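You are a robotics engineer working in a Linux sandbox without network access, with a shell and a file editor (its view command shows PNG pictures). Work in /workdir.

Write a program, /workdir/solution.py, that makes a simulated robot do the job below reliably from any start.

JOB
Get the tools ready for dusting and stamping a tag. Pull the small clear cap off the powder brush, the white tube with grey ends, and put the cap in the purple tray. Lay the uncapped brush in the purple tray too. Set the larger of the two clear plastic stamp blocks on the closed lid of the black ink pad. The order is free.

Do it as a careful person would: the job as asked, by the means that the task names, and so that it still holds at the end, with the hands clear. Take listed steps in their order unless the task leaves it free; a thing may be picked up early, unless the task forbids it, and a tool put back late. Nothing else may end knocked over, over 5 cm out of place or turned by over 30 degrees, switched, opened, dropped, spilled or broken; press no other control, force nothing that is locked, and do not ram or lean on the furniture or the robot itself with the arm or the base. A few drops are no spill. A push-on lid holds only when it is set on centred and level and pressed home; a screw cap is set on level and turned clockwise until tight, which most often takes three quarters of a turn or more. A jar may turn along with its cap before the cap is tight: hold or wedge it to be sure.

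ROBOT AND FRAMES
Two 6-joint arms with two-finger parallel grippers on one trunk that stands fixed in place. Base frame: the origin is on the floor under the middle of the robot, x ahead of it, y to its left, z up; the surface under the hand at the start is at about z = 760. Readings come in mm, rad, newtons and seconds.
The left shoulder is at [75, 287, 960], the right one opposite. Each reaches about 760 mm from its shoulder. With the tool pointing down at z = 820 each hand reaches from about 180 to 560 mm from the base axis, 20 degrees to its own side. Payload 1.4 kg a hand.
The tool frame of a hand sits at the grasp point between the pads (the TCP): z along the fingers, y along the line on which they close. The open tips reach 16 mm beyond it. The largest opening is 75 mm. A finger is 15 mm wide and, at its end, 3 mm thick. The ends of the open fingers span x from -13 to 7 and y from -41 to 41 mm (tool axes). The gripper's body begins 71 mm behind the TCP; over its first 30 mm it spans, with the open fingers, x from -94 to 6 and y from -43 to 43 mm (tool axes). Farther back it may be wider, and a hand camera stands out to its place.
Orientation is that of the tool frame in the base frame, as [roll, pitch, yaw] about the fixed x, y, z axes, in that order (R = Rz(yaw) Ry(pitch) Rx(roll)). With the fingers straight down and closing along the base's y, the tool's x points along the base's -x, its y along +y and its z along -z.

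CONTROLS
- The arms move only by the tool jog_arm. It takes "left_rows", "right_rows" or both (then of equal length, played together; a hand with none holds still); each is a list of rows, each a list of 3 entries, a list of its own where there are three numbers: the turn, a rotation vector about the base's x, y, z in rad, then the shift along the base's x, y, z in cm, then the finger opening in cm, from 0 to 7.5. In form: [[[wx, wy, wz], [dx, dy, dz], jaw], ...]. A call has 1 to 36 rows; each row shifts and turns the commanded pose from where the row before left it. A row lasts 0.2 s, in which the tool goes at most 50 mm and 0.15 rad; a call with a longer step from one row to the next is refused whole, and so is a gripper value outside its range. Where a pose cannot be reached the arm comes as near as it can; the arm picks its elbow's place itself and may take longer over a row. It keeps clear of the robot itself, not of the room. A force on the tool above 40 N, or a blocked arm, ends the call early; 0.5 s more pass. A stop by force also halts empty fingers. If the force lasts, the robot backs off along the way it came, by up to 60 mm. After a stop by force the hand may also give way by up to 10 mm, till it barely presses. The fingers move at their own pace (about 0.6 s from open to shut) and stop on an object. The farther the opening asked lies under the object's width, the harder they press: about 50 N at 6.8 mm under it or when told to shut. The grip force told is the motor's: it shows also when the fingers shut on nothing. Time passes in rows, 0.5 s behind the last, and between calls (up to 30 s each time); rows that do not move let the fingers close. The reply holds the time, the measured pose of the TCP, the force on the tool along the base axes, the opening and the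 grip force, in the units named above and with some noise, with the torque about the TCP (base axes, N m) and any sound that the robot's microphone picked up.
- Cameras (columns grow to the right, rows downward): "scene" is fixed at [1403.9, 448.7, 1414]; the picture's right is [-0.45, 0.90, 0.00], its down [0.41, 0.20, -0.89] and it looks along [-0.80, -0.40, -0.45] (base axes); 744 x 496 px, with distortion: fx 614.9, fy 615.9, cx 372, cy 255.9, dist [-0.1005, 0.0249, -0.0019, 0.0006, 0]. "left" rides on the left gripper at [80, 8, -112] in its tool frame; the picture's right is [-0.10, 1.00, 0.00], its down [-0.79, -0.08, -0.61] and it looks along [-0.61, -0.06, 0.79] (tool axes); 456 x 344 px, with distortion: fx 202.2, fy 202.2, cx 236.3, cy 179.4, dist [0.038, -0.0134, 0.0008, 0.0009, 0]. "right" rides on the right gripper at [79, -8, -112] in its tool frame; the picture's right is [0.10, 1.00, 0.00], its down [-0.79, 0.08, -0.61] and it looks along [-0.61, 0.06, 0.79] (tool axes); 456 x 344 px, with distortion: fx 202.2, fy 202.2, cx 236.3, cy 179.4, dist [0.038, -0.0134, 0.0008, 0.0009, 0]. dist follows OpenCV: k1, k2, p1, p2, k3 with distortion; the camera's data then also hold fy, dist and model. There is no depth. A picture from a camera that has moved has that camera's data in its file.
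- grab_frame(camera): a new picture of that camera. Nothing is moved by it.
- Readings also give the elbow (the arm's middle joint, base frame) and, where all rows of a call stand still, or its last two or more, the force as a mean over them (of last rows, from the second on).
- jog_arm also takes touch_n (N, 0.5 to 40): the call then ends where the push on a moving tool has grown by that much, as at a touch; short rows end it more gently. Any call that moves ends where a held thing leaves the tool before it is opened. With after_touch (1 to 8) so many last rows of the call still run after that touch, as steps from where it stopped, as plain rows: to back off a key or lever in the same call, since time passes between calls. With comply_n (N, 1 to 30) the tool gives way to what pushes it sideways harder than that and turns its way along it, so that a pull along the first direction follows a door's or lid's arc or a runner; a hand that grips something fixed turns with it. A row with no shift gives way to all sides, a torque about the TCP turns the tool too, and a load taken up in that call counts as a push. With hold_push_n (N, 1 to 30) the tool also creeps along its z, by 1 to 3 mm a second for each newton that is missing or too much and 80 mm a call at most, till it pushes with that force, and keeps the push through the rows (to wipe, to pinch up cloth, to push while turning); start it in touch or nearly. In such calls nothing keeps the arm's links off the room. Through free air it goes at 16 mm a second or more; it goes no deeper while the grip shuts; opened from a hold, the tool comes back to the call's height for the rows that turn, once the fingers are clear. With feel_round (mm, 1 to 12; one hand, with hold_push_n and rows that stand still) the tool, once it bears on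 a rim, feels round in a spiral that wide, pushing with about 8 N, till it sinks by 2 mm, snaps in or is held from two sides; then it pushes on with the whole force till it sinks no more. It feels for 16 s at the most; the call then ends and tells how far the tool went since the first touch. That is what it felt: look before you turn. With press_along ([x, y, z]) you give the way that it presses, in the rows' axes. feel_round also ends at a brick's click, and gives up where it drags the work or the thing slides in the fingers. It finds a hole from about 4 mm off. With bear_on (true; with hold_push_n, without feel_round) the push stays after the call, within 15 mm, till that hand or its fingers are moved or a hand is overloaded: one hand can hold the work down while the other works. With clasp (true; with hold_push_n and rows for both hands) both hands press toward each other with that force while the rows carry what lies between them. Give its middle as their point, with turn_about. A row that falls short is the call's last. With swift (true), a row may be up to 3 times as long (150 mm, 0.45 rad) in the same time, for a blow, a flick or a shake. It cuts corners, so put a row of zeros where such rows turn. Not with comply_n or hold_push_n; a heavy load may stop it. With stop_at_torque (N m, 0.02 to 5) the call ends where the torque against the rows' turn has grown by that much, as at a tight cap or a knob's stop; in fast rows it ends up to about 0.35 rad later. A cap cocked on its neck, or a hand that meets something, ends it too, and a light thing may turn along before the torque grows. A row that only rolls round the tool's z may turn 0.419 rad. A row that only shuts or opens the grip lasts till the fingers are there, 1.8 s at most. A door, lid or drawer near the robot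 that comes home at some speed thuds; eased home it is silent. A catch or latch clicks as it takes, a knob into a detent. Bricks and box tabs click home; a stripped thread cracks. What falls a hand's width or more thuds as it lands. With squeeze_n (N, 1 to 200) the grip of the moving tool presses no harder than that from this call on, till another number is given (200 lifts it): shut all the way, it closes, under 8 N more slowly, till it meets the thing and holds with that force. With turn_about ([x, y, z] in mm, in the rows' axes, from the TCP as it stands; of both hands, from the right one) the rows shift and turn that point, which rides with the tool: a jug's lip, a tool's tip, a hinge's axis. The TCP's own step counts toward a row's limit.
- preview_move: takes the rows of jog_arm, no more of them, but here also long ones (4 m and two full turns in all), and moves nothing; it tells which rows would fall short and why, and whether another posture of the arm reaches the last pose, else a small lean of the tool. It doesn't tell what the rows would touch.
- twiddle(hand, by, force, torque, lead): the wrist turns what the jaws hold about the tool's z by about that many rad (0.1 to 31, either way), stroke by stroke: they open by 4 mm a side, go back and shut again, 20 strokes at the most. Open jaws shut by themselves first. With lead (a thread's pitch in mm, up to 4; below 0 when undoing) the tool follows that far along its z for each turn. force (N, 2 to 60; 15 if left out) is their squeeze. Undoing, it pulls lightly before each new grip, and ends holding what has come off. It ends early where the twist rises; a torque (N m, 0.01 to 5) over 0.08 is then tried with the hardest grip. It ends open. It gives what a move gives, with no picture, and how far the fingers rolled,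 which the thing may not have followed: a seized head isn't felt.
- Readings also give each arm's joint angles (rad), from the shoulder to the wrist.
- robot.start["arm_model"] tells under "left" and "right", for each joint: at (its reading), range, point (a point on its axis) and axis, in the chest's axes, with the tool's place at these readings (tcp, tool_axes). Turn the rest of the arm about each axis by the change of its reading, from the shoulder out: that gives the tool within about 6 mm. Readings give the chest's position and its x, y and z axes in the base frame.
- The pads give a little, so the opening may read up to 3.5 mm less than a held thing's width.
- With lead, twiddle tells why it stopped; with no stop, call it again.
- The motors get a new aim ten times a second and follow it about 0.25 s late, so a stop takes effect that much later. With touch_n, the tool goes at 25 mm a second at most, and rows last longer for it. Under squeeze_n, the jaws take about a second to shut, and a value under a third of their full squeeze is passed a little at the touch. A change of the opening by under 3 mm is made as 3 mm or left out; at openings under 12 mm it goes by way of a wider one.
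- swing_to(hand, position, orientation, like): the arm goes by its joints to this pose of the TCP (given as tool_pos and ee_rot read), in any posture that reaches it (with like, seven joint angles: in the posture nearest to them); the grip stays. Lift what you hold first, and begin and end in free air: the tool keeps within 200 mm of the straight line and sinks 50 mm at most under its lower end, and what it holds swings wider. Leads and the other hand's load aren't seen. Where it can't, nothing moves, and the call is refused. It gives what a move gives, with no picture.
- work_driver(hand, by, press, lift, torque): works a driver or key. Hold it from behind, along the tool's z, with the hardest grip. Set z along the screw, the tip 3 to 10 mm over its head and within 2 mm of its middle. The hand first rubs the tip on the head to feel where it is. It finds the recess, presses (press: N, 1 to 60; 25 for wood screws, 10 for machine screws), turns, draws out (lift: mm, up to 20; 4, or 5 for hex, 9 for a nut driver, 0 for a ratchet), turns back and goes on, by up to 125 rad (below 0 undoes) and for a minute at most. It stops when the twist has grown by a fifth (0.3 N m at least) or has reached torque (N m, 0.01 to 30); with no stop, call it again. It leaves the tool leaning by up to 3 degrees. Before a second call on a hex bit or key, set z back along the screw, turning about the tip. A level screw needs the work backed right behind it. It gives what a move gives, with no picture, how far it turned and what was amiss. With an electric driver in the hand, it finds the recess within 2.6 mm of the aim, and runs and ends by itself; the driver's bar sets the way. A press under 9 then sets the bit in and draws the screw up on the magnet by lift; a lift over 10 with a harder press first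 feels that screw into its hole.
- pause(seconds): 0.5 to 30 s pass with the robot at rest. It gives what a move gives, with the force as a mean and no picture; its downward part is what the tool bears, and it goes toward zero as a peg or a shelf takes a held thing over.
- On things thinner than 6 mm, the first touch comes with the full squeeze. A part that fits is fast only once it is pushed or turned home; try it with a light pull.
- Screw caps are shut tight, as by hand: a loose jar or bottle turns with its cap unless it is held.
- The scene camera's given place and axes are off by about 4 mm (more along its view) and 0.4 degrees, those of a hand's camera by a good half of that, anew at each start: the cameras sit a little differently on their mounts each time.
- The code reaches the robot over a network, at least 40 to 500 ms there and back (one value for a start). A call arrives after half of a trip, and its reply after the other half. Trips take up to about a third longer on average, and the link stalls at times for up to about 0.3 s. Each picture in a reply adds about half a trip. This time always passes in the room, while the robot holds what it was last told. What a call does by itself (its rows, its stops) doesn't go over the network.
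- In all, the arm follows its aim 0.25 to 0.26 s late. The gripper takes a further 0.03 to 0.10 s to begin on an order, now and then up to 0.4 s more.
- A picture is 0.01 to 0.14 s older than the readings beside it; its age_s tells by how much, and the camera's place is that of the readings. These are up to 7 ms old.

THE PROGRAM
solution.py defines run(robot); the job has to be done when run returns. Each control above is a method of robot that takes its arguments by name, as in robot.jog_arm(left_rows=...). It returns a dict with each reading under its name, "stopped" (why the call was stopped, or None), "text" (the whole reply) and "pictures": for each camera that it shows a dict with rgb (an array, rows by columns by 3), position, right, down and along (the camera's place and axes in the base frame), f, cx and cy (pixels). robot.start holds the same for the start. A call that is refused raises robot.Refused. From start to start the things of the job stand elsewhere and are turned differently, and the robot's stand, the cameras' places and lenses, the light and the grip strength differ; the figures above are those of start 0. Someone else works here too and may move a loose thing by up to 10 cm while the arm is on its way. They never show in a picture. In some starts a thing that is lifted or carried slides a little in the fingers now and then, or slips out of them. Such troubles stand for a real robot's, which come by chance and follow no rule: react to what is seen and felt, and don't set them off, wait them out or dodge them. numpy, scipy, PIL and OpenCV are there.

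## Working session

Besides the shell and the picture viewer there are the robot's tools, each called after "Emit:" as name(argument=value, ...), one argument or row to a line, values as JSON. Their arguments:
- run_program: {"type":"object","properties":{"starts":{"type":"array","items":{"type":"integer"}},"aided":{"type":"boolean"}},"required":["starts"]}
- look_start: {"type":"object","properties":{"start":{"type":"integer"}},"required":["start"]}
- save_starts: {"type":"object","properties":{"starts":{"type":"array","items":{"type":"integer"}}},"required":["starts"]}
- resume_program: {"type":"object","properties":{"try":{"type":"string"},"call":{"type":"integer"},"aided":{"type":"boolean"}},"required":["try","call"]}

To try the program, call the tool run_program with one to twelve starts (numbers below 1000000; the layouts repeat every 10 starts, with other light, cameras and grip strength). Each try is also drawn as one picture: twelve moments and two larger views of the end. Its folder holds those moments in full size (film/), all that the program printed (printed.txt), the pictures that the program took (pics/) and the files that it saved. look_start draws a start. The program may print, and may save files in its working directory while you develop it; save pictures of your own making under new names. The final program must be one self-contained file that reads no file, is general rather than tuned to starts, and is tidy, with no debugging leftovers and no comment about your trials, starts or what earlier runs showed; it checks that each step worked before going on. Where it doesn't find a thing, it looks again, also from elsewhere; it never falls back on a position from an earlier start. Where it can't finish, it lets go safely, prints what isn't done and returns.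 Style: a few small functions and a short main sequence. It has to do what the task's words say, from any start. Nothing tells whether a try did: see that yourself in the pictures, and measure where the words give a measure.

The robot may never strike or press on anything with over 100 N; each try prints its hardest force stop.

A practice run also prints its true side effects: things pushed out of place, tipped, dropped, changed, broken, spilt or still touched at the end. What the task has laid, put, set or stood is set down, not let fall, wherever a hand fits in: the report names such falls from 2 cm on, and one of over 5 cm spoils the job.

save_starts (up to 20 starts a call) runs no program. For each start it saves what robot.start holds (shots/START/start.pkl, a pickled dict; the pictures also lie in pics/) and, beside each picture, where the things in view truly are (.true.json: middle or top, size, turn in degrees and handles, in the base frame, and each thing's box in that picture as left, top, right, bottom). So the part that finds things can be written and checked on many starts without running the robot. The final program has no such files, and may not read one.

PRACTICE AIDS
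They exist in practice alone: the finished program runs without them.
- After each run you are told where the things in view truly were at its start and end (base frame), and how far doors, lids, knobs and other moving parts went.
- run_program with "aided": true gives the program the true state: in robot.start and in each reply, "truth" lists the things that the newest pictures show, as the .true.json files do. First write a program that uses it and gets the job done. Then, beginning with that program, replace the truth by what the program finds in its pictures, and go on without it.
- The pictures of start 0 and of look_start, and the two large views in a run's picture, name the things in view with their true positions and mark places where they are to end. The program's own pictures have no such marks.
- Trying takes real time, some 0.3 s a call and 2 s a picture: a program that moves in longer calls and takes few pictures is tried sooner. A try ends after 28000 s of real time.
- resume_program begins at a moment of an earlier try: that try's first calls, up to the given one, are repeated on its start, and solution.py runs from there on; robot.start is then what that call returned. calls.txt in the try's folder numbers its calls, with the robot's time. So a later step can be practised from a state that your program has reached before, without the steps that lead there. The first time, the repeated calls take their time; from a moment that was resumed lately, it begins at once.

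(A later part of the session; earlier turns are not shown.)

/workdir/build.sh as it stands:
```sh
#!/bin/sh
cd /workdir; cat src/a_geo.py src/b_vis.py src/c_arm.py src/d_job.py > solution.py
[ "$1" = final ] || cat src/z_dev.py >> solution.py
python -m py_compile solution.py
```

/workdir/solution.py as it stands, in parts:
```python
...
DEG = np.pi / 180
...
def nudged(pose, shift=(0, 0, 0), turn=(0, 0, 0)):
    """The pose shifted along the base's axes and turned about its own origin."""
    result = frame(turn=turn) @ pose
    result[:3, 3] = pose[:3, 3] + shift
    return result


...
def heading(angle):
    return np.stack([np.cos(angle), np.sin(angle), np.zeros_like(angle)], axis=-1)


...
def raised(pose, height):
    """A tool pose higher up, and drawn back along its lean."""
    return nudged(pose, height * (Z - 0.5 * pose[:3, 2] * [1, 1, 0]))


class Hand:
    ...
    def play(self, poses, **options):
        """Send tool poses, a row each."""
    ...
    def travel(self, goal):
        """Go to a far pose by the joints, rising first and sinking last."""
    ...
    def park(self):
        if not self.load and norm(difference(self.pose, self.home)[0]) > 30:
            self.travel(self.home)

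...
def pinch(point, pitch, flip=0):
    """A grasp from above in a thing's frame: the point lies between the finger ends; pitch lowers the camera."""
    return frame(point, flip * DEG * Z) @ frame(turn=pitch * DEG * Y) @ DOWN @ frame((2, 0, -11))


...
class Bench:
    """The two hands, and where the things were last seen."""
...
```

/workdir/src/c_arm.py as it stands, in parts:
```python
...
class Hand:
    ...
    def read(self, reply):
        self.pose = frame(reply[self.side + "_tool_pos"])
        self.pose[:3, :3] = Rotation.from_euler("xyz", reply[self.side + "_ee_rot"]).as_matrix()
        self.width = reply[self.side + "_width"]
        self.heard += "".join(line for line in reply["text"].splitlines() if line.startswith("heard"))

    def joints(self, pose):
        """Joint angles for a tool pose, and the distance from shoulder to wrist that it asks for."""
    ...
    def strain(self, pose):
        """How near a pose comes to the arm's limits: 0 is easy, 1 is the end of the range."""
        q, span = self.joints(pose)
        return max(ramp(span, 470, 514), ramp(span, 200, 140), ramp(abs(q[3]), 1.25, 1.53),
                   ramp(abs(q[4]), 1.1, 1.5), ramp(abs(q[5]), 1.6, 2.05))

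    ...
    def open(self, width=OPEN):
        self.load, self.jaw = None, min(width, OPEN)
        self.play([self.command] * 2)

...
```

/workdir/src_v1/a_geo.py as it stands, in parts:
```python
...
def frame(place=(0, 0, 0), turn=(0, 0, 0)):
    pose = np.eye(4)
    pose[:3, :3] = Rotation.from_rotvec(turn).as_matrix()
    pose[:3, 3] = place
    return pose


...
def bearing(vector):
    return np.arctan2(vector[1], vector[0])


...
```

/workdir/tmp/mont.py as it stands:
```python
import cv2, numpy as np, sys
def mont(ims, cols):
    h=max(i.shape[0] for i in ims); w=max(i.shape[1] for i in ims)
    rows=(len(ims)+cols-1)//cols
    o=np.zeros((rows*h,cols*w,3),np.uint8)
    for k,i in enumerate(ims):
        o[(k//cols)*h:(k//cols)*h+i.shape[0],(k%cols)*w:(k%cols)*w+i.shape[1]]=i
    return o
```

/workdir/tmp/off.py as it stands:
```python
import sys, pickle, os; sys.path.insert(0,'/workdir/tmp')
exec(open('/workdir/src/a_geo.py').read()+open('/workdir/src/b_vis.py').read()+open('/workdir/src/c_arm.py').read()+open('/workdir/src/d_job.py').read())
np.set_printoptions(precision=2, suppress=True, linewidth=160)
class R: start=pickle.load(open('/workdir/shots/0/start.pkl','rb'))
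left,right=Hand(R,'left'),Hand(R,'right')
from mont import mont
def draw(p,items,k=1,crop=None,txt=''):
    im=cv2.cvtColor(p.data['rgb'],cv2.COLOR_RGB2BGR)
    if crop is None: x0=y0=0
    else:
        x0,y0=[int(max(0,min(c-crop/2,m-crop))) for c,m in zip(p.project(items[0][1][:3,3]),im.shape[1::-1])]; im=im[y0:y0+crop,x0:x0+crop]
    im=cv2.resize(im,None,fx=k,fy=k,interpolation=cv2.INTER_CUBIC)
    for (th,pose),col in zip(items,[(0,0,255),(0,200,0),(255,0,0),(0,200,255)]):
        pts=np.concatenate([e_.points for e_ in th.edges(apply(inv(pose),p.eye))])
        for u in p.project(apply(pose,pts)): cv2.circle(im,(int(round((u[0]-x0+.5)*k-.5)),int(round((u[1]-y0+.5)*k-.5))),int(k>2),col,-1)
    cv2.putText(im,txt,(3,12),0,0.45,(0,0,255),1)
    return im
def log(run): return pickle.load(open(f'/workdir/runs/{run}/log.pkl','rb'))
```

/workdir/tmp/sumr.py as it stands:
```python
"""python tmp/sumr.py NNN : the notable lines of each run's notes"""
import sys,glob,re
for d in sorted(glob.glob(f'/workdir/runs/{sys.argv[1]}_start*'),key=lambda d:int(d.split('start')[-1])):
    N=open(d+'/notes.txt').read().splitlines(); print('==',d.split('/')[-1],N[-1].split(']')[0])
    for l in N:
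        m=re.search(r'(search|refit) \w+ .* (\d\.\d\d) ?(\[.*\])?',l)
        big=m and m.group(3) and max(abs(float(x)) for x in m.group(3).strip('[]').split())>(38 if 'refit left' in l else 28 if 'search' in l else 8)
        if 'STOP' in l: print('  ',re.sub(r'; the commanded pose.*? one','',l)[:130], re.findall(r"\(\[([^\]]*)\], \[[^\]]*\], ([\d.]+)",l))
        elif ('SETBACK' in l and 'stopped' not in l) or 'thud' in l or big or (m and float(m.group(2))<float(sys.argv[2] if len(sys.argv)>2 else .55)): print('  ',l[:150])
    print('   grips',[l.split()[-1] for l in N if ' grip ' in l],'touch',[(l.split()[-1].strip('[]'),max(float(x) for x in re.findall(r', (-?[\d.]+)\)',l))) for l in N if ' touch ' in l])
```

Emit:
run_program(
  starts=[11,12,13,14,15,16,17,18],
  aided=true,
)

```text
start 11: the program ran to its end; ended at 273 s after 154 calls; force stops 0; side effects: powder tray was pushed out of place; picture: runs/011_start11/film.png
truly, at the start (base frame, mm): anti-static powder brush middle [542.0, -137.0, 776.0], turned -143.0 degrees; powder tray top [682.0, 103.0, 763.0], turned 21.0 degrees; large clear stamp middle [257.0, -128.0, 766.0], turned -96.0 degrees; ink pad lid middle [361.0, -191.0, 772.0], turned -135.0 degrees; watermark ink pad middle [361.0, -191.0, 767.0], turned -135.0 degrees; brush cap middle [565.0, -187.0, 774.0], turned -143.0 degrees; heat tool switch middle [602.0, -357.0, 792.0], turned to -0.0 degrees (shut 0.0, open -22.0); heat tool middle [610.0, -397.0, 792.0], turned -35.0 degrees; tweezer arm middle [560.0, -485.0, 768.0], turned to -0.0 degrees (shut 0.0, open 4.0); cross-lock tweezers middle [577.0, -493.0, 770.0], turned -51.0 degrees; wire stand middle [663.0, -435.0, 773.0], turned to -0.0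 degrees (shut 0.0, open 62.0)
truly, at the end (base frame, mm): anti-static powder brush middle [682.0, 148.0, 779.0], turned -69.0 degrees; powder tray top [676.0, 164.0, 763.0], turned 16.0 degrees; large clear stamp middle [361.0, -186.0, 784.0], turned 138.0 degrees; ink pad lid middle [361.0, -191.0, 772.0], turned -135.0 degrees; watermark ink pad middle [361.0, -191.0, 767.0], turned -135.0 degrees; gel pen middle [233.0, -621.0, 764.0], turned -137.0 degrees; tweezer arm middle [560.0, -485.0, 768.0], turned to -0.0 degrees (shut 0.0, open 4.0); heat tool cord middle [470.0, -616.0, 768.0]; heat tool switch middle [602.0, -357.0, 792.0], turned to -0.0 degrees (shut 0.0, open -22.0); heat tool middle [610.0, -397.0, 792.0], turned -35.0 degrees; gel pen middle [296.0, -705.0, 764.0], turned -128.0 degrees; card strip middle [106.0, -672.0, 760.0], turned -132.0 degrees; card strip middle [152.0, -718.0, 760.0], turned -137.0 degrees; brush cap middle [622.0, 171.0, 778.0], turned -7.0 degrees; wire stand middle [663.0, -435.0, 773.0], turned to -0.0 degrees (shut 0.0, open 62.0)
truly, parts that move: heat tool switch turns from 0 (shut) to -22 (open) degrees: -0 at the start, -0 to -0 on the way, -0 at the end; tweezer arm turns from 0 (shut) to 4 (open) degrees: -0 at the start, -0 to -0 on the way, -0 at the end; wire stand turns from 0 (shut) to 62 (open) degrees: -0 at the start, -0 to -0 on the way, -0 at the end; right powder box latch turns from 0 (shut) to 100 (open) degrees: -0 at the start, -0 to -0 on the way, -0 at the end; left powder box latch turns from 0 (shut) to 100 (open) degrees: -0 at the start, -0 to -0 on the way, -0 at the end

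start 12: the program ran to its end; ended at 281 s after 177 calls; force stops 1, the hardest at 40 N; side effects: none; picture: runs/011_start12/film.png
truly, at the start (base frame, mm): anti-static powder brush middle [542.0, -137.0, 776.0], turned -143.0 degrees; powder tray top [636.0, 232.0, 763.0], turned 42.0 degrees; large clear stamp middle [397.0, -76.0, 766.0], turned 100.0 degrees; ink pad lid middle [361.0, -191.0, 772.0], turned -135.0 degrees; gel pen middle [233.0, -621.0, 764.0], turned -137.0 degrees; gel pen middle [296.0, -704.0, 764.0], turned -128.0 degrees; heat tool cord middle [470.0, -616.0, 768.0]; card strip middle [106.0, -672.0, 760.0], turned -132.0 degrees; card strip middle [152.0, -718.0, 760.0], turned -137.0 degrees; watermark ink pad middle [361.0, -191.0, 767.0], turned -135.0 degrees; tweezer arm middle [560.0, -485.0, 768.0], turned to -0.0 degrees (shut 0.0, open 4.0); cross-lock tweezers middle [577.0, -493.0, 770.0], turned -51.0 degrees; heat tool middle [610.0, -397.0, 792.0], turned -35.0 degrees; heat tool switch middle [602.0, -357.0, 792.0], turned to -0.0 degrees (shut 0.0, open -22.0); punch lever middle [318.0, -855.0, 818.0], turned to -0.0 degrees (shut 0.0, open 18.0); circle punch middle [317.0, -854.0, 785.0], turned 135.0 degrees
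truly, at the end (base frame, mm): anti-static powder brush middle [652.0, 224.0, 779.0], turned -29.0 degrees; powder tray top [638.0, 234.0, 763.0], turned 41.0 degrees; large clear stamp middle [361.0, -190.0, 784.0], turned 85.0 degrees; ink pad lid middle [362.0, -194.0, 772.0], turned -135.0 degrees; watermark ink pad middle [362.0, -194.0, 767.0], turned -135.0 degrees; gel pen middle [233.0, -621.0, 764.0], turned -137.0 degrees; tweezer arm middle [560.0, -485.0, 768.0], turned to -0.0 degrees (shut 0.0, open 4.0); heat tool cord middle [470.0, -616.0, 768.0]; cross-lock tweezers middle [577.0, -493.0, 770.0], turned -51.0 degrees; heat tool middle [610.0, -397.0, 792.0], turned -35.0 degrees; heat tool switch middle [602.0, -357.0, 792.0], turned to -0.0 degrees (shut 0.0, open -22.0); gel pen middle [296.0, -704.0, 764.0], turned -128.0 degrees; card strip middle [106.0, -672.0, 760.0], turned -132.0 degrees; brush cap middle [587.0, 211.0, 778.0], turned -39.0 degrees; card strip middle [152.0, -718.0, 760.0], turned -137.0 degrees; wire stand middle [663.0, -435.0, 773.0], turned to -0.0 degrees (shut 0.0, open 62.0)
truly, parts that move: tweezer arm turns from 0 (shut) to 4 (open) degrees: -0 at the start, -0 to -0 on the way, -0 at the end; heat tool switch turns from 0 (shut) to -22 (open) degrees: -0 at the start, -0 to -0 on the way, -0 at the end; punch lever turns from 0 (shut) to 18 (open) degrees: -0 at the start, -0 to -0 on the way, -0 at the end; wire stand turns from 0 (shut) to 62 (open) degrees: -0 at the start, -0 to -0 on the way, -0 at the end; right powder box latch turns from 0 (shut) to 100 (open) degrees: -0 at the start, -0 to -0 on the way, -0 at the end; left powder box latch turns from 0 (shut) to 100 (open) degrees: -0 at the start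, -0 to -0 on the way, -0 at the end
stow_brush: the left hand stopped in row 1 (left hand): the force on the tool passed its limit at 40 N (the readings are from after the stop); the commanded pose is now the measured one

start 13: the program ran to its end; ended at 254 s after 196 calls; force stops 0; side effects: none; picture: runs/011_start13/film.png
truly, at the start (base frame, mm): anti-static powder brush middle [472.0, -137.0, 776.0], turned -143.0 degrees; powder tray top [532.0, 168.0, 763.0], turned -21.0 degrees; large clear stamp middle [369.0, 47.0, 766.0], turned -142.0 degrees; ink pad lid middle [290.0, -191.0, 772.0], turned -135.0 degrees; gel pen middle [162.0, -621.0, 764.0], turned -137.0 degrees; heat tool cord middle [399.0, -616.0, 768.0]; tweezer arm middle [489.0, -485.0, 768.0], turned to -0.0 degrees (shut 0.0, open 4.0); powder tray middle [532.0, 168.0, 770.0], turned -21.0 degrees; cross-lock tweezers middle [507.0, -493.0, 770.0], turned -51.0 degrees; gel pen middle [226.0, -704.0, 764.0], turned -128.0 degrees; heat tool middle [539.0, -397.0, 792.0], turned -35.0 degrees; heat tool switch middle [531.0, -357.0, 792.0], turned to -0.0 degrees (shut 0.0, open -22.0); watermark ink pad middle [290.0, -191.0, 767.0], turned -135.0 degrees; card strip middle [35.0, -672.0, 760.0], turned -132.0 degrees; card strip middle [81.0, -718.0, 760.0], turned -137.0 degrees; wire stand middle [593.0, -435.0, 773.0], turned to -0.0 degrees (shut 0.0, open 62.0)
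truly, at the end (base frame, mm): anti-static powder brush middle [524.0, 163.0, 779.0], turned 88.0 degrees; powder tray top [529.0, 170.0, 763.0], turned -20.0 degrees; large clear stamp middle [288.0, -192.0, 784.0], turned -141.0 degrees; ink pad lid middle [290.0, -191.0, 772.0], turned -135.0 degrees; watermark ink pad middle [290.0, -191.0, 767.0], turned -135.0 degrees; tweezer arm middle [489.0, -485.0, 768.0], turned to -0.0 degrees (shut 0.0, open 4.0); heat tool middle [539.0, -397.0, 792.0], turned -35.0 degrees; heat tool switch middle [531.0, -357.0, 792.0], turned to -0.0 degrees (shut 0.0, open -22.0); cross-lock tweezers middle [507.0, -493.0, 770.0], turned -51.0 degrees; brush cap middle [485.0, 202.0, 778.0], turned -83.0 degrees; gel pen middle [162.0, -621.0, 764.0], turned -137.0 degrees; heat tool cord middle [399.0, -616.0, 768.0]; wire stand middle [593.0, -435.0, 773.0], turned to -0.0 degrees (shut 0.0, open 62.0); powder tray middle [529.0, 170.0, 770.0], turned -20.0 degrees; gel pen middle [226.0, -704.0, 764.0], turned -128.0 degrees; card strip middle [35.0, -672.0, 760.0], turned -132.0 degrees
truly, parts that move: tweezer arm turns from 0 (shut) to 4 (open) degrees: -0 at the start, -0 to -0 on the way, -0 at the end; heat tool switch turns from 0 (shut) to -22 (open) degrees: -0 at the start, -0 to -0 on the way, -0 at the end; wire stand turns from 0 (shut) to 62 (open) degrees: -0 at the start, -0 to -0 on the way, -0 at the end; left powder box latch turns from 0 (shut) to 100 (open) degrees: -0 at the start, -0 to -0 on the way, -0 at the end; right powder box latch turns from 0 (shut) to 100 (open) degrees: -0 at the start, -0 to -0 on the way, -0 at the end
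set_stamp: the right hand stopped in row 4 (right hand): the held thing left the tool; the commanded pose is now the measured one
set_stamp: the right hand stopped in row 4 (right hand): the held thing left the tool; the commanded pose is now the measured one

start 14: the program ran to its end; ended at 226 s after 147 calls; force stops 0; side effects: none; picture: runs/011_start14/film.png
truly, at the start (base frame, mm): anti-static powder brush middle [542.0, -66.0, 776.0], turned -143.0 degrees; powder tray top [662.0, 228.0, 763.0], turned 59.0 degrees; large clear stamp middle [392.0, 82.0, 766.0], turned 131.0 degrees; ink pad lid middle [361.0, -120.0, 772.0], turned -135.0 degrees; watermark ink pad middle [361.0, -120.0, 767.0], turned -135.0 degrees; powder tray middle [662.0, 228.0, 770.0], turned 59.0 degrees; brush cap middle [565.0, -116.0, 774.0], turned -143.0 degrees
truly, at the end (base frame, mm): anti-static powder brush middle [684.0, 219.0, 779.0], turned -64.0 degrees; powder tray top [664.0, 231.0, 763.0], turned 59.0 degrees; large clear stamp middle [362.0, -122.0, 784.0], turned 136.0 degrees; ink pad lid middle [364.0, -123.0, 772.0], turned -134.0 degrees; gel pen middle [233.0, -550.0, 764.0], turned -137.0 degrees; heat tool cord middle [470.0, -545.0, 768.0]; watermark ink pad middle [364.0, -123.0, 767.0], turned -134.0 degrees; gel pen middle [296.0, -634.0, 764.0], turned -128.0 degrees; card strip middle [106.0, -601.0, 760.0], turned -132.0 degrees; tweezer arm middle [560.0, -414.0, 768.0], turned to -0.0 degrees (shut 0.0, open 4.0); cross-lock tweezers middle [577.0, -422.0, 770.0], turned -51.0 degrees; card strip middle [152.0, -647.0, 760.0], turned -137.0 degrees; heat tool middle [610.0, -326.0, 792.0], turned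 -35.0 degrees; heat tool switch middle [602.0, -286.0, 792.0], turned to -0.0 degrees (shut 0.0, open -22.0); brush cap middle [624.0, 195.0, 778.0], turned 7.0 degrees; punch lever middle [318.0, -785.0, 818.0], turned to -0.0 degrees (shut 0.0, open 18.0)
truly, parts that move: tweezer arm turns from 0 (shut) to 4 (open) degrees: -0 at the start, -0 to -0 on the way, -0 at the end; heat tool switch turns from 0 (shut) to -22 (open) degrees: -0 at the start, -0 to -0 on the way, -0 at the end; wire stand turns from 0 (shut) to 62 (open) degrees: -0 at the start, -0 to -0 on the way, -0 at the end; right powder box latch turns from 0 (shut) to 100 (open) degrees: -0 at the start, -0 to -0 on the way, -0 at the end; left powder box latch turns from 0 (shut) to 100 (open) degrees: -0 at the start, -0 to -0 on the way, -0 at the end; punch lever turns from 0 (shut) to 18 (open) degrees: -0 at the start, -0 to -0 on the way, -0 at the end

start 15: the program ran to its end; ended at 203 s after 130 calls; force stops 0; side effects: none; picture: runs/011_start15/film.png
truly, at the start (base frame, mm): anti-static powder brush middle [472.0, -66.0, 776.0], turned -143.0 degrees; powder tray top [540.0, 130.0, 763.0], turned 162.0 degrees; large clear stamp middle [267.0, 26.0, 766.0], turned -31.0 degrees; ink pad lid middle [290.0, -120.0, 772.0], turned -135.0 degrees; watermark ink pad middle [290.0, -120.0, 767.0], turned -135.0 degrees; powder tray middle [540.0, 130.0, 770.0], turned 162.0 degrees; brush cap middle [494.0, -116.0, 774.0], turned -143.0 degrees; heat tool switch middle [531.0, -286.0, 792.0], turned to -0.0 degrees (shut 0.0, open -22.0); heat tool middle [539.0, -326.0, 792.0], turned -35.0 degrees
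truly, at the end (base frame, mm): anti-static powder brush middle [538.0, 106.0, 779.0], turned -103.0 degrees; powder tray top [542.0, 129.0, 763.0], turned 162.0 degrees; large clear stamp middle [290.0, -122.0, 784.0], turned -33.0 degrees; ink pad lid middle [290.0, -120.0, 772.0], turned -135.0 degrees; gel pen middle [162.0, -550.0, 764.0], turned -137.0 degrees; heat tool cord middle [399.0, -545.0, 768.0]; tweezer arm middle [489.0, -414.0, 768.0], turned to -0.0 degrees (shut 0.0, open 4.0); cross-lock tweezers middle [507.0, -422.0, 770.0], turned -51.0 degrees; heat tool middle [539.0, -326.0, 792.0], turned -35.0 degrees; watermark ink pad middle [290.0, -120.0, 767.0], turned -135.0 degrees; heat tool switch middle [531.0, -286.0, 792.0], turned to -0.0 degrees (shut 0.0, open -22.0); gel pen middle [226.0, -634.0, 764.0], turned -128.0 degrees; brush cap middle [503.0, 161.0, 778.0], turned -37.0 degrees; wire stand middle [593.0, -364.0, 773.0], turned to -0.0 degrees (shut 0.0, open 62.0); card strip middle [35.0, -601.0, 760.0], turned -132.0 degrees; card strip middle [81.0, -647.0, 760.0], turned -137.0 degrees
truly, parts that move: heat tool switch turns from 0 (shut) to -22 (open) degrees: -0 at the start, -0 to -0 on the way, -0 at the end; tweezer arm turns from 0 (shut) to 4 (open) degrees: -0 at the start, -0 to -0 on the way, -0 at the end; wire stand turns from 0 (shut) to 62 (open) degrees: -0 at the start, -0 to -0 on the way, -0 at the end; right powder box latch turns from 0 (shut) to 100 (open) degrees: -0 at the start, -0 to -0 on the way, -0 at the end; left powder box latch turns from 0 (shut) to 100 (open) degrees: -0 at the start, -0 to -0 on the way, -0 at the end; punch lever turns from 0 (shut) to 18 (open) degrees: -0 at the start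, -0 to -0 on the way, -0 at the end

start 16: the program ran to its end; ended at 221 s after 161 calls; force stops 0; side effects: none; picture: runs/011_start16/film.png
truly, at the start (base frame, mm): anti-static powder brush middle [507.0, -102.0, 776.0], turned -143.0 degrees; powder tray top [589.0, 244.0, 763.0], turned -159.0 degrees; large clear stamp middle [366.0, 47.0, 766.0], turned 91.0 degrees; ink pad lid middle [325.0, -155.0, 772.0], turned -135.0 degrees; gel pen middle [197.0, -585.0, 764.0], turned -137.0 degrees; heat tool cord middle [434.0, -581.0, 768.0]; gel pen middle [261.0, -669.0, 764.0], turned -128.0 degrees; tweezer arm middle [525.0, -450.0, 768.0], turned to -0.0 degrees (shut 0.0, open 4.0); cross-lock tweezers middle [542.0, -458.0, 770.0], turned -51.0 degrees; card strip middle [71.0, -636.0, 760.0], turned -132.0 degrees; heat tool middle [575.0, -362.0, 792.0], turned -35.0 degrees; card strip middle [117.0, -682.0, 760.0], turned -137.0 degrees; watermark ink pad middle [325.0, -155.0, 767.0], turned -135.0 degrees; heat tool switch middle [566.0, -321.0, 792.0], turned to -0.0 degrees (shut 0.0, open -22.0); powder tray middle [589.0, 244.0, 770.0], turned -159.0 degrees; punch lever middle [283.0, -820.0, 818.0], turned to -0.0 degrees (shut 0.0, open 18.0)
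truly, at the end (base frame, mm): anti-static powder brush middle [594.0, 233.0, 779.0], turned -58.0 degrees; powder tray top [586.0, 243.0, 763.0], turned -159.0 degrees; large clear stamp middle [323.0, -162.0, 784.0], turned 81.0 degrees; ink pad lid middle [328.0, -155.0, 772.0], turned -135.0 degrees; gel pen middle [197.0, -585.0, 764.0], turned -137.0 degrees; watermark ink pad middle [328.0, -155.0, 767.0], turned -135.0 degrees; heat tool cord middle [434.0, -581.0, 768.0]; tweezer arm middle [525.0, -450.0, 768.0], turned to -0.0 degrees (shut 0.0, open 4.0); cross-lock tweezers middle [542.0, -458.0, 770.0], turned -51.0 degrees; heat tool middle [575.0, -362.0, 792.0], turned -35.0 degrees; brush cap middle [528.0, 244.0, 778.0], turned -73.0 degrees; heat tool switch middle [566.0, -321.0, 792.0], turned to -0.0 degrees (shut 0.0, open -22.0); gel pen middle [261.0, -669.0, 764.0], turned -128.0 degrees; card strip middle [71.0, -636.0, 760.0], turned -132.0 degrees; card strip middle [117.0, -682.0, 760.0], turned -137.0 degrees; powder tray middle [586.0, 243.0, 770.0], turned -159.0 degrees
truly, parts that move: tweezer arm turns from 0 (shut) to 4 (open) degrees: -0 at the start, -0 to -0 on the way, -0 at the end; heat tool switch turns from 0 (shut) to -22 (open) degrees: -0 at the start, -0 to -0 on the way, -0 at the end; punch lever turns from 0 (shut) to 18 (open) degrees: -0 at the start, -0 to -0 on the way, -0 at the end; left powder box latch turns from 0 (shut) to 100 (open) degrees: -0 at the start, -0 to -0 on the way, -0 at the end; right powder box latch turns from 0 (shut) to 100 (open) degrees: -0 at the start, -0 to -0 on the way, -0 at the end; wire stand turns from 0 (shut) to 62 (open) degrees: -0 at the start, -0 to -0 on the way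, -0 at the end
set_stamp: the large stamp has moved

start 17: the program ran to its end; ended at 156 s after 110 calls; force stops 0; side effects: none; picture: runs/011_start17/film.png
truly, at the start (base frame, mm): anti-static powder brush middle [507.0, -172.0, 776.0], turned -143.0 degrees; powder tray top [655.0, 92.0, 763.0], turned -116.0 degrees; large clear stamp middle [237.0, -139.0, 766.0], turned 121.0 degrees; ink pad lid middle [325.0, -226.0, 772.0], turned -135.0 degrees; watermark ink pad middle [325.0, -226.0, 767.0], turned -135.0 degrees; brush cap middle [529.0, -222.0, 774.0], turned -143.0 degrees; heat tool switch middle [566.0, -392.0, 792.0], turned to -0.0 degrees (shut 0.0, open -22.0); heat tool middle [575.0, -432.0, 792.0], turned -35.0 degrees; cross-lock tweezers middle [542.0, -528.0, 770.0], turned -51.0 degrees; tweezer arm middle [525.0, -520.0, 768.0], turned to -0.0 degrees (shut 0.0, open 4.0); wire stand middle [628.0, -470.0, 773.0], turned to -0.0 degrees (shut 0.0, open 62.0); powder tray middle [655.0, 92.0, 770.0], turned -116.0 degrees
truly, at the end (base frame, mm): anti-static powder brush middle [507.0, -172.0, 776.0], turned -143.0 degrees; powder tray top [655.0, 92.0, 763.0], turned -116.0 degrees; large clear stamp middle [222.0, -116.0, 766.0], turned 114.0 degrees; ink pad lid middle [325.0, -226.0, 772.0], turned -135.0 degrees; watermark ink pad middle [325.0, -226.0, 767.0], turned -135.0 degrees; brush cap middle [529.0, -222.0, 774.0], turned -143.0 degrees
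truly, parts that move: heat tool switch turns from 0 (shut) to -22 (open) degrees: -0 at the start, -0 to -0 on the way, -0 at the end; tweezer arm turns from 0 (shut) to 4 (open) degrees: -0 at the start, -0 to -0 on the way, -0 at the end; wire stand turns from 0 (shut) to 62 (open) degrees: -0 at the start, -0 to -0 on the way, -0 at the end
set_stamp: the right hand missed the large stamp
set_stamp: the right hand missed the large stamp
set_stamp: the right hand missed the large stamp
set_stamp: the large stamp is not where it was
set_stamp: the large stamp is not where it was
Not done: set_stamp

start 18: the program ran to its end; ended at 281 s after 233 calls; force stops 0; side effects: none; picture: runs/011_start18/film.png
truly, at the start (base frame, mm): anti-static powder brush middle [507.0, -102.0, 776.0], turned -143.0 degrees; powder tray top [517.0, 173.0, 763.0], turned 125.0 degrees; large clear stamp middle [254.0, -90.0, 766.0], turned -107.0 degrees; ink pad lid middle [325.0, -156.0, 772.0], turned -135.0 degrees; watermark ink pad middle [325.0, -156.0, 767.0], turned -135.0 degrees; powder tray middle [517.0, 173.0, 770.0], turned 125.0 degrees; brush cap middle [529.0, -152.0, 774.0], turned -143.0 degrees; heat tool switch middle [566.0, -322.0, 792.0], turned to -0.0 degrees (shut 0.0, open -22.0); heat tool middle [575.0, -362.0, 792.0], turned -35.0 degrees; cross-lock tweezers middle [542.0, -458.0, 770.0], turned -51.0 degrees; tweezer arm middle [525.0, -450.0, 768.0], turned to -0.0 degrees (shut 0.0, open 4.0)
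truly, at the end (base frame, mm): anti-static powder brush middle [513.0, 177.0, 779.0], turned 45.0 degrees; powder tray top [518.0, 173.0, 763.0], turned 125.0 degrees; large clear stamp middle [331.0, -155.0, 784.0], turned -104.0 degrees; ink pad lid middle [335.0, -151.0, 772.0], turned -135.0 degrees; gel pen middle [197.0, -585.0, 764.0], turned -137.0 degrees; watermark ink pad middle [335.0, -151.0, 767.0], turned -135.0 degrees; heat tool cord middle [434.0, -581.0, 768.0]; tweezer arm middle [525.0, -450.0, 768.0], turned to -0.0 degrees (shut 0.0, open 4.0); cross-lock tweezers middle [542.0, -458.0, 770.0], turned -51.0 degrees; heat tool middle [575.0, -362.0, 792.0], turned -35.0 degrees; gel pen middle [261.0, -669.0, 764.0], turned -128.0 degrees; powder tray middle [518.0, 173.0, 770.0], turned 125.0 degrees; brush cap middle [574.0, 145.0, 778.0], turned -40.0 degrees
truly, parts that move: heat tool switch turns from 0 (shut) to -22 (open) degrees: -0 at the start, -0 to -0 on the way, -0 at the end; tweezer arm turns from 0 (shut) to 4 (open) degrees: -0 at the start, -0 to -0 on the way, -0 at the end; right powder box latch turns from 0 (shut) to 100 (open) degrees: -0 at the start, -0 to -0 on the way, -0 at the end; left powder box latch turns from 0 (shut) to 100 (open) degrees: -0 at the start, -0 to -0 on the way, -0 at the end; wire stand turns from 0 (shut) to 62 (open) degrees: -0 at the start, -0 to -0 on the way, -0 at the end
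uncap: the left hand missed the cap
uncap: the left hand missed the cap
uncap: the left hand missed the cap
```

```bash
cd /workdir && cp -r src src_v2 && python tmp/sumr.py 011
```

```text
== 011_start11 [148 t259 p31
   [24 t43 p5] search right ink pad [ 349. -190.  762.] 0.99 [-28.4  -9.3  -6. ]
   [127 t226 p27] search left brush [457. -28. 771.] 0.40 [-1.2  1.4 -5.4]
   [142 t251 p31] search left tray [687. 101. 775.] 0.49 [ 0.   1.1 -2.6]
   grips ['60.5', '31.6', '19.5', '30.9'] touch [('6.3', 2.7), ('3.1', 4.1), ('3.9', 1.7), ('6.9', 4.8)]
== 011_start12 [171 t269 p35
   [123 t193 p25] search left brush [440. -26. 765.] 0.51 [-1.3  2.6 -2.6]
   [130 t204 p26] STOP jog_arm stopped in row 1 (left hand): the force on the tool passed its limit at 40 N (the readings are from af [('428.1, -11.9, 783.5', '60.0'), ('270.8, -378.0, 951.6', '74.6')]
   [139 t216 p27] search left brush None 0.00 
   [147 t236 p31] search left brush [440. -21. 771.] 0.50 [-2.8  5.9  3.8]
   grips ['59.3', '30.7', '20.4', '60.0', '31.2'] touch [('-0.1', 4.8), ('2.7', 3.4), ('-4.9', 4.3), ('0.1', 3.7)]
== 011_start13 [190 t245 p39
   [19 t31 p4] STOP jog_arm stopped in row 4 (right hand): the held thing left the tool set_stamp/pick/move {'left': ([268.8, 380.6,  [('268.8, 380.6, 949.9', '74.9'), ('364.4, 51.2, 822.9', '43.4')]
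   [45 t62 p9] STOP jog_arm stopped in row 4 (right hand): the held thing left the tool set_stamp/pick/move {'left': ([268.9, 380.7,  [('268.9, 380.7, 950.0', '74.9'), ('359.6, 43.6, 823.1', '31.1')]
   [179 t234 p38] search left tray [534. 169. 776.] 0.47 [ 8.3 11.2  2. ]
   [181 t236 p39] search left tray [531. 170. 776.] 0.54 [-3.1  1.3  0.4]
   grips ['63.3', '59.1', '59.1', '30.1', '19.9', '30.4'] touch [('1.5', 9.4), ('2.7', 5.2), ('', 2.7), ('-3.1', 4.2)]
== 011_start14 [141 t213 p29
   [135 t206 p28] search left tray [664. 225. 775.] 0.48 [-3.   1.8  1.4]
   grips ['59.2', '30.5', '19.7', '29.5'] touch [('-0.2', 6.1), ('2.5', 2.6), ('-0.3', 3.1), ('6.6', 3.4)]
== 011_start15 [124 t193 p29
   [56 t80 p13] refit right brush 0.74 [-0.8 -3.7 -9.3] 4 deg
   [115 t183 p27] refit left brush 0.48 [ 1.  -3.7 -5. ] 3 deg
   grips ['59.7', '30.2', '19.7', '31.0'] touch [('-1.6', 9.5), ('3.1', 2.8), ('-0.2', 3.3), ('2.2', 4.9)]
== 011_start16 [155 t211 p33
   [10 t20 p3] search right large stamp [414.  80. 772.] 0.87 [46.3 22.2  3.6]
   [10 t20 p3] SETBACK the large stamp has moved set_stamp/pick/approach
   grips ['59.2', '30.8', '20.2', '29.5'] touch [('0.7', 9.1), ('2.8', 3.3), ('-3.2', 2.3), ('1.2', 3.1)]
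== 011_start17 [109 t154 p21
   [21 t33 p4] SETBACK the right hand missed the large stamp set_stamp/pick/_grip2/grip
   [30 t47 p5] search right large stamp None 0.00 
   [55 t89 p10] SETBACK the right hand missed the large stamp set_stamp/pick/_grip2/grip
   [71 t108 p13] search right large stamp [ 223. -110.  762.] 0.43 [-0.1  1.3 -0.5]
   [87 t134 p15] SETBACK the right hand missed the large stamp set_stamp/pick/_grip2/grip
   [96 t144 p16] search right large stamp None 0.00 
   [101 t148 p18] search right large stamp None 0.00 
   [101 t148 p18] SETBACK the large stamp is not where it was set_stamp/pick/approach/see
   [104 t150 p19] search right large stamp None 0.00 
   [109 t154 p21] search right large stamp None 0.00 
   [109 t154 p21] SETBACK the large stamp is not where it was set_stamp/pick/approach/see
   grips ['8.7', '0.0', '0.0'] touch []
== 011_start18 [227 t272 p48
   [79 t101 p18] SETBACK the left hand missed the cap uncap/_grip2/grip
   [106 t128 p24] SETBACK the left hand missed the cap uncap/_grip2/grip
   [135 t157 p30] SETBACK the left hand missed the cap uncap/_grip2/grip
   grips ['61.6', '31.1', '0.0', '0.0', '0.0', '19.3', '30.8'] touch [('', 9.4), ('', 3.5), ('-6.1', 3.2), ('5.7', 1.5)]
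```

```bash
cd /workdir && rm -f tmp/m0.png tmp/m1.png; tail -22 runs/011_start11/notes.txt | cut -c1-200; head -12 runs/011_start17/notes.txt | tail -8 | cut -c1-200; sed -n 18,27p runs/011_start18/notes.txt | cut -c1-200; OMP_NUM_THREADS=1 python tmp/show.py 011_start11 "[19,20,21,22,28,30,31,32]" 4 m0; OMP_NUM_THREADS=1 python tmp/show.py 011_start17 "[1,2,3,4]" 4 m1;  OMP_NUM_THREADS=1 python tmp/show.py 011_start18 "[14,16,17,18]" 4 m2; python -c "
import cv2,numpy as np
cv2.imwrite('tmp/m0.png',np.vstack([cv2.imread(f'tmp/m{i}.png') for i in range(3)]))"
```

```text
[61 t103 p13] grip right brush 31.6
[64 t106 p14] refit right brush 0.79 [-3.4  3.1 -5. ] 8 deg
[68 t117 p15] refit right brush 0.69 [-0.1 -2.6  3.9] 3 deg
[70 t125 p16] refit left brush 0.69 [-26.8  30.1  15.5] 7 deg
[75 t130 p17] refit left brush 0.85 [ 13.6 -29.2  -1.8] 9 deg
[79 t135 p18] refit left brush 0.85 [ 2.  -5.9  1. ] 1 deg
[83 t139 p19] refit left brush 0.83 [ 1.9  0.1 -0.3] 1 deg
[89 t148 p20] grip left cap 19.5
[90 t152 p20] SOUND ['heard: pop']
[93 t160 p21] search left tray [684.  98. 775.] 0.78 [-5.8 -5.5  0.9]
[95 t162 p22] search left tray [687.  94. 773.] 0.70 [ 2.7 -4.3 -1.4]
[100 t169 p22] touch left [(4.0, 0.2), (4.2, 1.6), (2.9, 0.9), (3.1, 4.1)] lag 19.7 [ 3.5 -1.6  3.1]
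[107 t182 p24] refit right brush 0.71 [0.9 0.  4.8] 3 deg
[115 t202 p24] touch right [(12.1, 1.7), (9.4, -0.4), (5.5, 0.8), (1.7, 0.7), (3.9, -0.4)] lag 7.6 [4.2 3.7 3.9]
[123 t220 p25] search left brush [458. -31. 777.] 0.76 [ 5.9 -2.1  0.7]
[125 t222 p26] search left brush [458. -29. 777.] 0.55 [0.1 1.7 0.2]
[127 t226 p27] search left brush [457. -28. 771.] 0.40 [-1.2  1.4 -5.4]
[135 t240 p28] grip left brush 30.9
[138 t243 p29] refit left brush 0.62 [1.  1.1 6.2] 8 deg
[140 t248 p30] search left tray [687. 100. 777.] 0.57 [0.1 6.4 3.4]
[142 t251 p31] search left tray [687. 101. 775.] 0.49 [ 0.   1.1 -2.6]
[148 t259 p31] touch left [(6.8, 4.0), (6.9, 4.8)] lag 25.3 [-3.1 -1.3  6.9]
[6 t16 p1] search right large stamp [ 239. -134.  762.] 0.88 [-1.1  8.5 -4.5]
[8 t19 p2] search right large stamp [ 236. -133.  761.] 0.92 [-3.7  0.7 -1.4]
[11 t23 p3] search right large stamp [ 243. -134.  764.] 0.87 [ 7.4 -0.8  3.2]
[21 t33 p4] SETBACK the right hand missed the large stamp set_stamp/pick/_grip2/grip
[21 t33 p4] grip right large stamp 8.7
[30 t47 p5] search right large stamp None 0.00 
[32 t53 p6] search scene large stamp [ 226. -118.  766.] 0.64 
[34 t58 p7] search right large stamp [ 224. -108.  757.] 0.60 [-1.9 10.1 -9.8]
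[61 t79 p13] refit right brush 0.70 [-1.6  0.7 -2.9] 2 deg
[63 t86 p14] refit left brush 0.68 [-4.7 25.1 17.4] 6 deg
[68 t90 p15] refit left brush 0.68 [ 2.4 -3.6  0.2] 0 deg
[71 t92 p16] refit left brush 0.66 [-0.1 -4.6  0.6] 1 deg
[73 t94 p17] refit left brush 0.71 [  3.6 -13.9   0.6] 4 deg
[79 t101 p18] SETBACK the left hand missed the cap uncap/_grip2/grip
[79 t101 p18] grip left cap 0.0
[89 t112 p19] refit right brush 0.72 [-0.4  0.4 -1.4] 1 deg
[91 t114 p20] refit left brush 0.92 [ 8.  -3.  22.4] 3 deg
[95 t117 p21] refit left brush 0.65 [-7.3 17.2  2.1] 5 deg
33
22
50
```

View /workdir/tmp/m0.png

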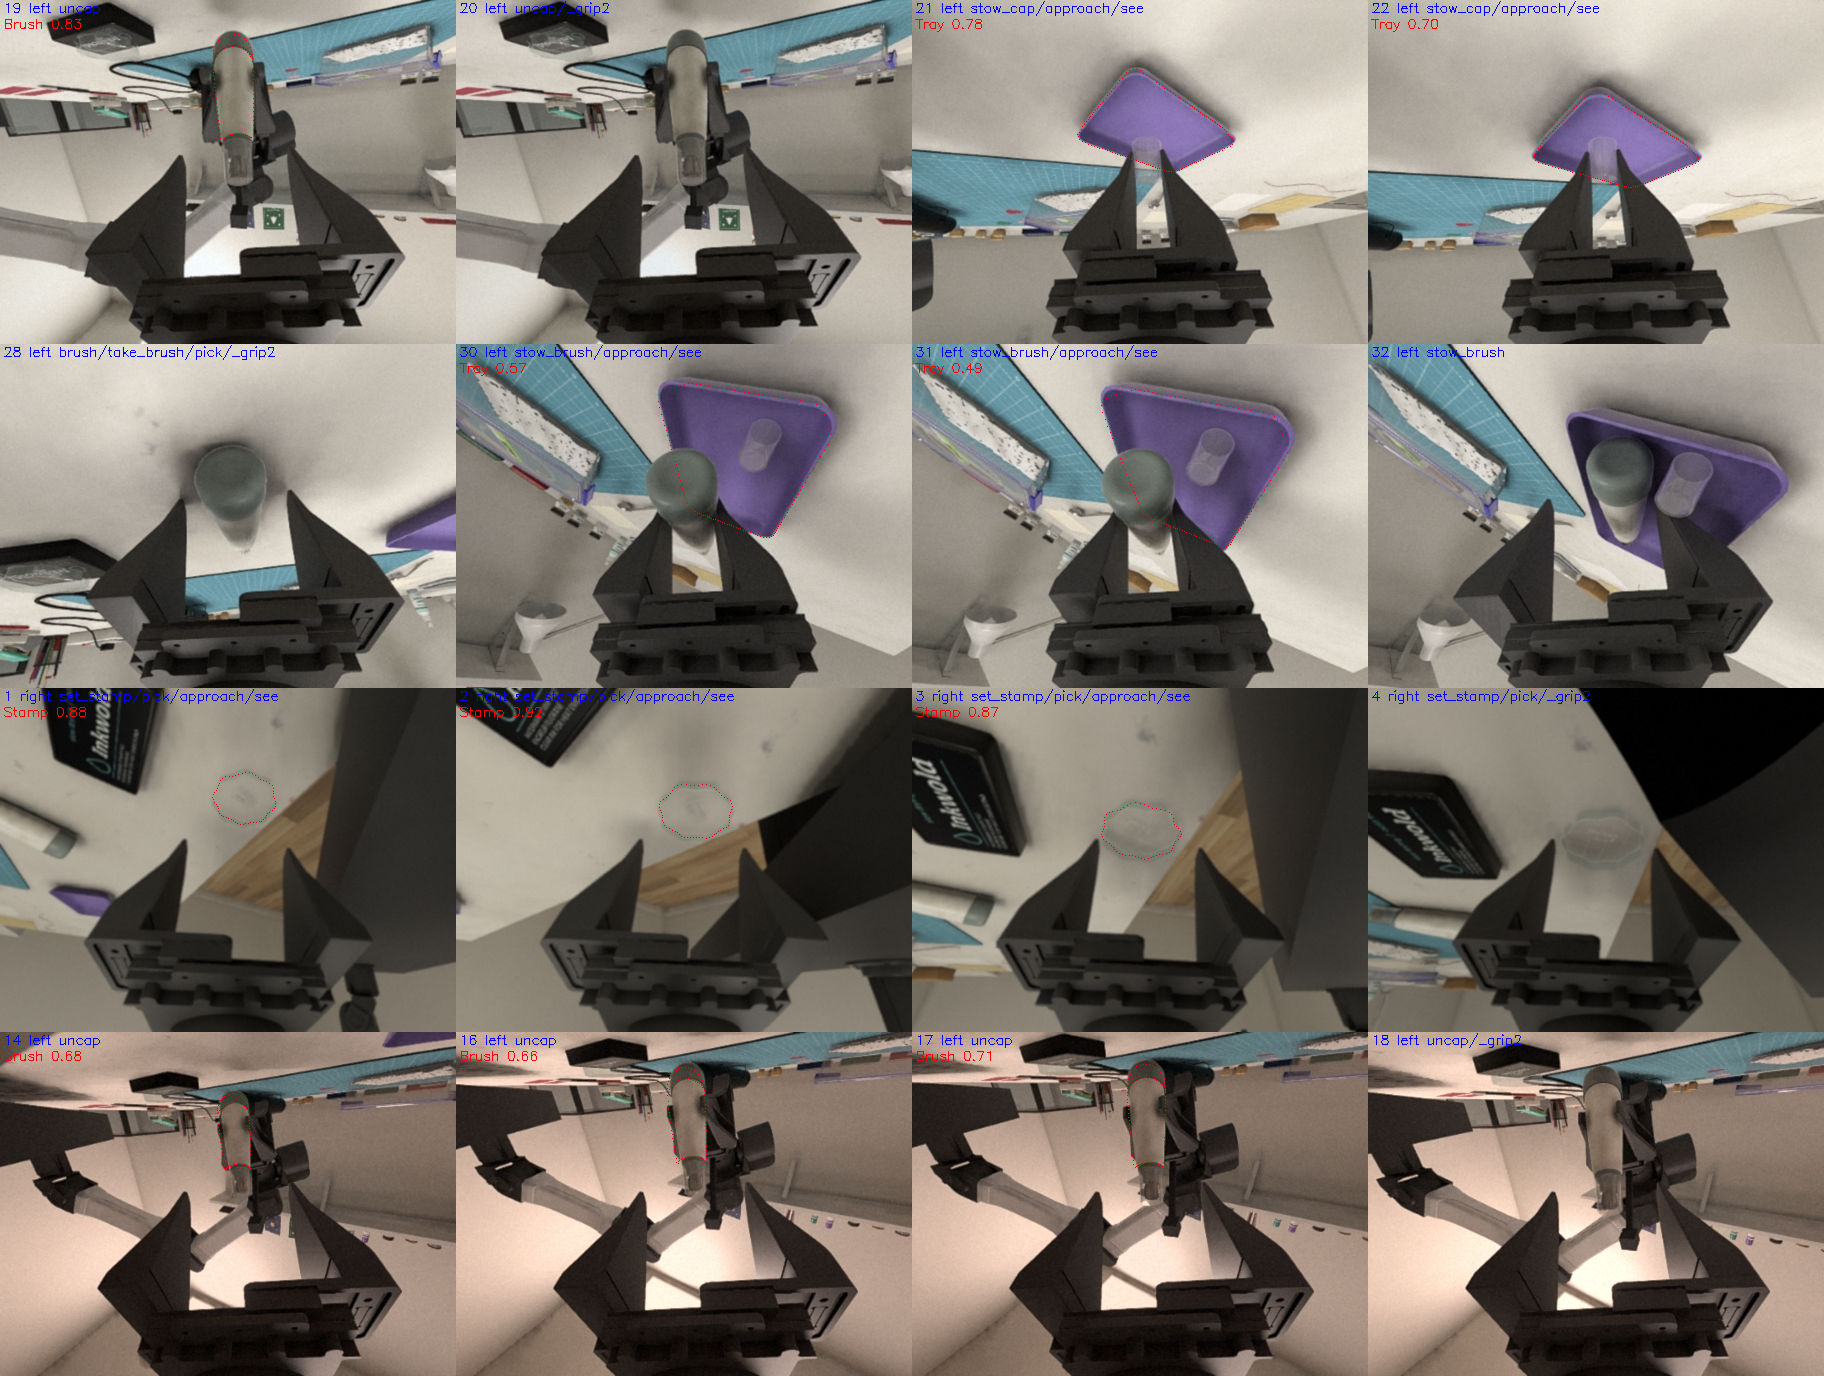

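```bash
cd /workdir && tail -12 runs/011_start11/calls.txt | cut -c1-170; cat > tmp/t1.py <<'EOF'
exec(open('/workdir/tmp/off.py').read())
def P(h):
    p=frame(h[0]); p[:3,:3]=Rotation.from_euler('xyz',h[1]).as_matrix(); return p
L=log('011_start11')
for i in (30,31,32):
    p=P(L[i]['hands']['left']); print(i,p[:3,3],'z',p[:3,2],'y',p[:3,1],left.joints(p),round(left.strain(p),2),[(t['name'],t.get('centre',t.get('top'))) for t in L[i]['truth'] if 'tray' in t['name'] or 'brush' in t['name']])
L=log('011_start17')
for i in (1,2,3,4,9,10,14,15):
    p=P(L[i]['hands']['right']); r=L[i]['result']; print(i,p[:3,3],'z',p[:3,2],'y',p[:3,1],right.joints(p)[0],round(right.strain(p),2),r and r[0][2] is not None and (r[0][2][:3,3],round(np.degrees(bearing(r[0][2][:3,0])))))
EOF
python tmp/t1.py
```

```text
143 253.6 s jog_arm
144 254.7 s jog_arm
145 255.7 s jog_arm
146 256.8 s jog_arm
147 257.9 s jog_arm
148 258.9 s jog_arm
149 260.8 s jog_arm
150 261.9 s jog_arm
151 263.1 s jog_arm
152 265.4 s jog_arm
153 265.7 s grab_frame
154 273.1 s jog_arm
30 [656.   84.5 840. ] z [ 0.56 -0.29 -0.78] y [-0.27  0.82 -0.5 ] (array([-0.26,  1.15,  0.76,  0.57, -0.13, -0.75]), np.float64(499.13647764747583)) 0.66 [('anti-static powder brush', [678.0, 92.0, 833.0]), ('powder tray', [684.0, 101.0, 763.0]), ('brush cap', [636.0, 102.0, 778.0]), ('powder tray', [684.0, 101.0, 770.0])]
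31 [662.4  86.8 823.5] z [ 0.55 -0.31 -0.78] y [-0.27  0.81 -0.52] (array([-0.25,  1.21,  0.71,  0.56, -0.17, -0.75]), np.float64(502.27465526046325)) 0.73 [('anti-static powder brush', [684.0, 94.0, 816.0]), ('powder tray', [684.0, 101.0, 763.0]), ('brush cap', [636.0, 102.0, 778.0]), ('powder tray', [684.0, 101.0, 770.0])]
32 [673.7  76.8 804.6] z [ 0.55 -0.36 -0.76] y [-0.26  0.79 -0.56] (array([-0.25,  1.35,  0.53,  0.58, -0.21, -0.77]), np.float64(510.8278856343056)) 0.93 [('anti-static powder brush', [698.0, 90.0, 779.0]), ('powder tray', [690.0, 107.0, 763.0]), ('powder tray', [690.0, 107.0, 770.0]), ('brush cap', [637.0, 105.0, 778.0])]
1 [ 234.8 -160.1  852.1] z [ 0.13  0.31 -0.94] y [-0.93  0.36 -0.01] [ 0.65 -0.2   2.53  0.51  0.17 -0.53] 0.0 (array([ 239.23, -133.96,  761.96]), -22)
2 [ 239.7 -147.1  817.5] z [-0.05  0.35 -0.93] y [-1.   -0.02  0.04] [ 0.63  0.02  2.49  0.45  0.32 -0.93] 0.0 (array([ 235.52, -133.22,  760.6 ]), -58)
3 [ 230.5 -140.9  796.5] z [ 0.14  0.27 -0.95] y [-0.81  0.58  0.04] [ 0.71  0.05  2.58  0.21  0.11 -0.21] 0.0 (array([ 242.88, -133.97,  763.77]), -71)
4 [ 234.6 -142.4  787.8] z [ 0.19  0.22 -0.96] y [-0.67  0.74  0.04] [ 0.7   0.09  2.59  0.17  0.05 -0.01] 0.0 []
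9 [ 205.6 -146.5  855.7] z [ 0.01  0.26 -0.97] y [-0.99  0.1   0.02] [ 0.8  -0.16  2.47  0.64  0.18 -0.65] 0.0 (array([ 226.01, -110.56,  756.51]), 19)
10 [ 204.5 -151.   878.4] z [-0.    0.26 -0.97] y [-0.99  0.12  0.04] [ 0.78 -0.21  2.41  0.76  0.19 -0.65] 0.0 []
14 [ 218.7 -123.5  834.8] z [ 0.02  0.38 -0.93] y [-1.    0.05  0.  ] [ 0.77 -0.1   2.53  0.42  0.26 -0.71] 0.0 (array([ 223.32, -107.15,  755.31]), 22)
15 [ 218.4 -120.7  831.6] z [-0.08  0.41 -0.91] y [-0.97 -0.26 -0.03] [ 0.74 -0.08  2.53  0.45  0.37 -1.05] 0.0 []
```

```bash
cd /workdir && ./build.sh; cat >> solution.py <<'EOF'
def _run(robot):
    b = Bench(robot); left, right = b.hands
    left.park(); right.park()
    out = []
    right.travel(frame((300, -140, 900), 150 * DEG * Z) @ pinch((0, 0, 0), 20))
    first = True
    for x in (200, 215, 230, 245):
        for yaw in range(-120, 121, 20):
            for pitch in (10, 25, 40):
                tool = frame((x, -140, 766.5), (yaw + 220) * DEG * Z) @ pinch((0, 0, 2), pitch)
                if right.strain(tool) >= 1: continue
                ps = [right.command, raised(tool, 130), raised(tool, 45), tool]
                rows = [[t.tolist(), (s / 10).tolist(), 7.5] for s, t in map(difference, ps, ps[1:])]
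                r = robot.r.preview_move(right_rows=rows)
                if first: print(r.keys()); first = False
                out.append((x, yaw + 220, pitch, tool, r["text"]))
    fr = []
    for far in (300, 400, 500, 570, 620, 650):
        tool = min((frame(left.shoulder * [1, 1, 0] + far * heading(np.float64(-0.3)) + 860 * Z, (np.pi - 0.3) * Z) @ pinch((0, 0, 0), p) for p in range(0, 41, 5)), key=lambda t: left.strain(t) - 0.01 * abs(t[2, 2]))
        left.travel(tool)
        for d in [(0, 0, 12)] * 4 + [(0, 0, -12)] * 5 + [(0, 0, 12)] * 5 + [(-12, 4, 0)] * 4 + [(12, -4, 0)] * 4 + [(4, 12, 0)] * 2 + [(-4, -12, 0)] * 3:
            left.play([nudged(left.command, d)])
            fr.append((far, d, left.command, left.pose))
    pickle.dump((out, fr), open("probe.pkl", "wb"))
EOF
```

```text
(no output)
```

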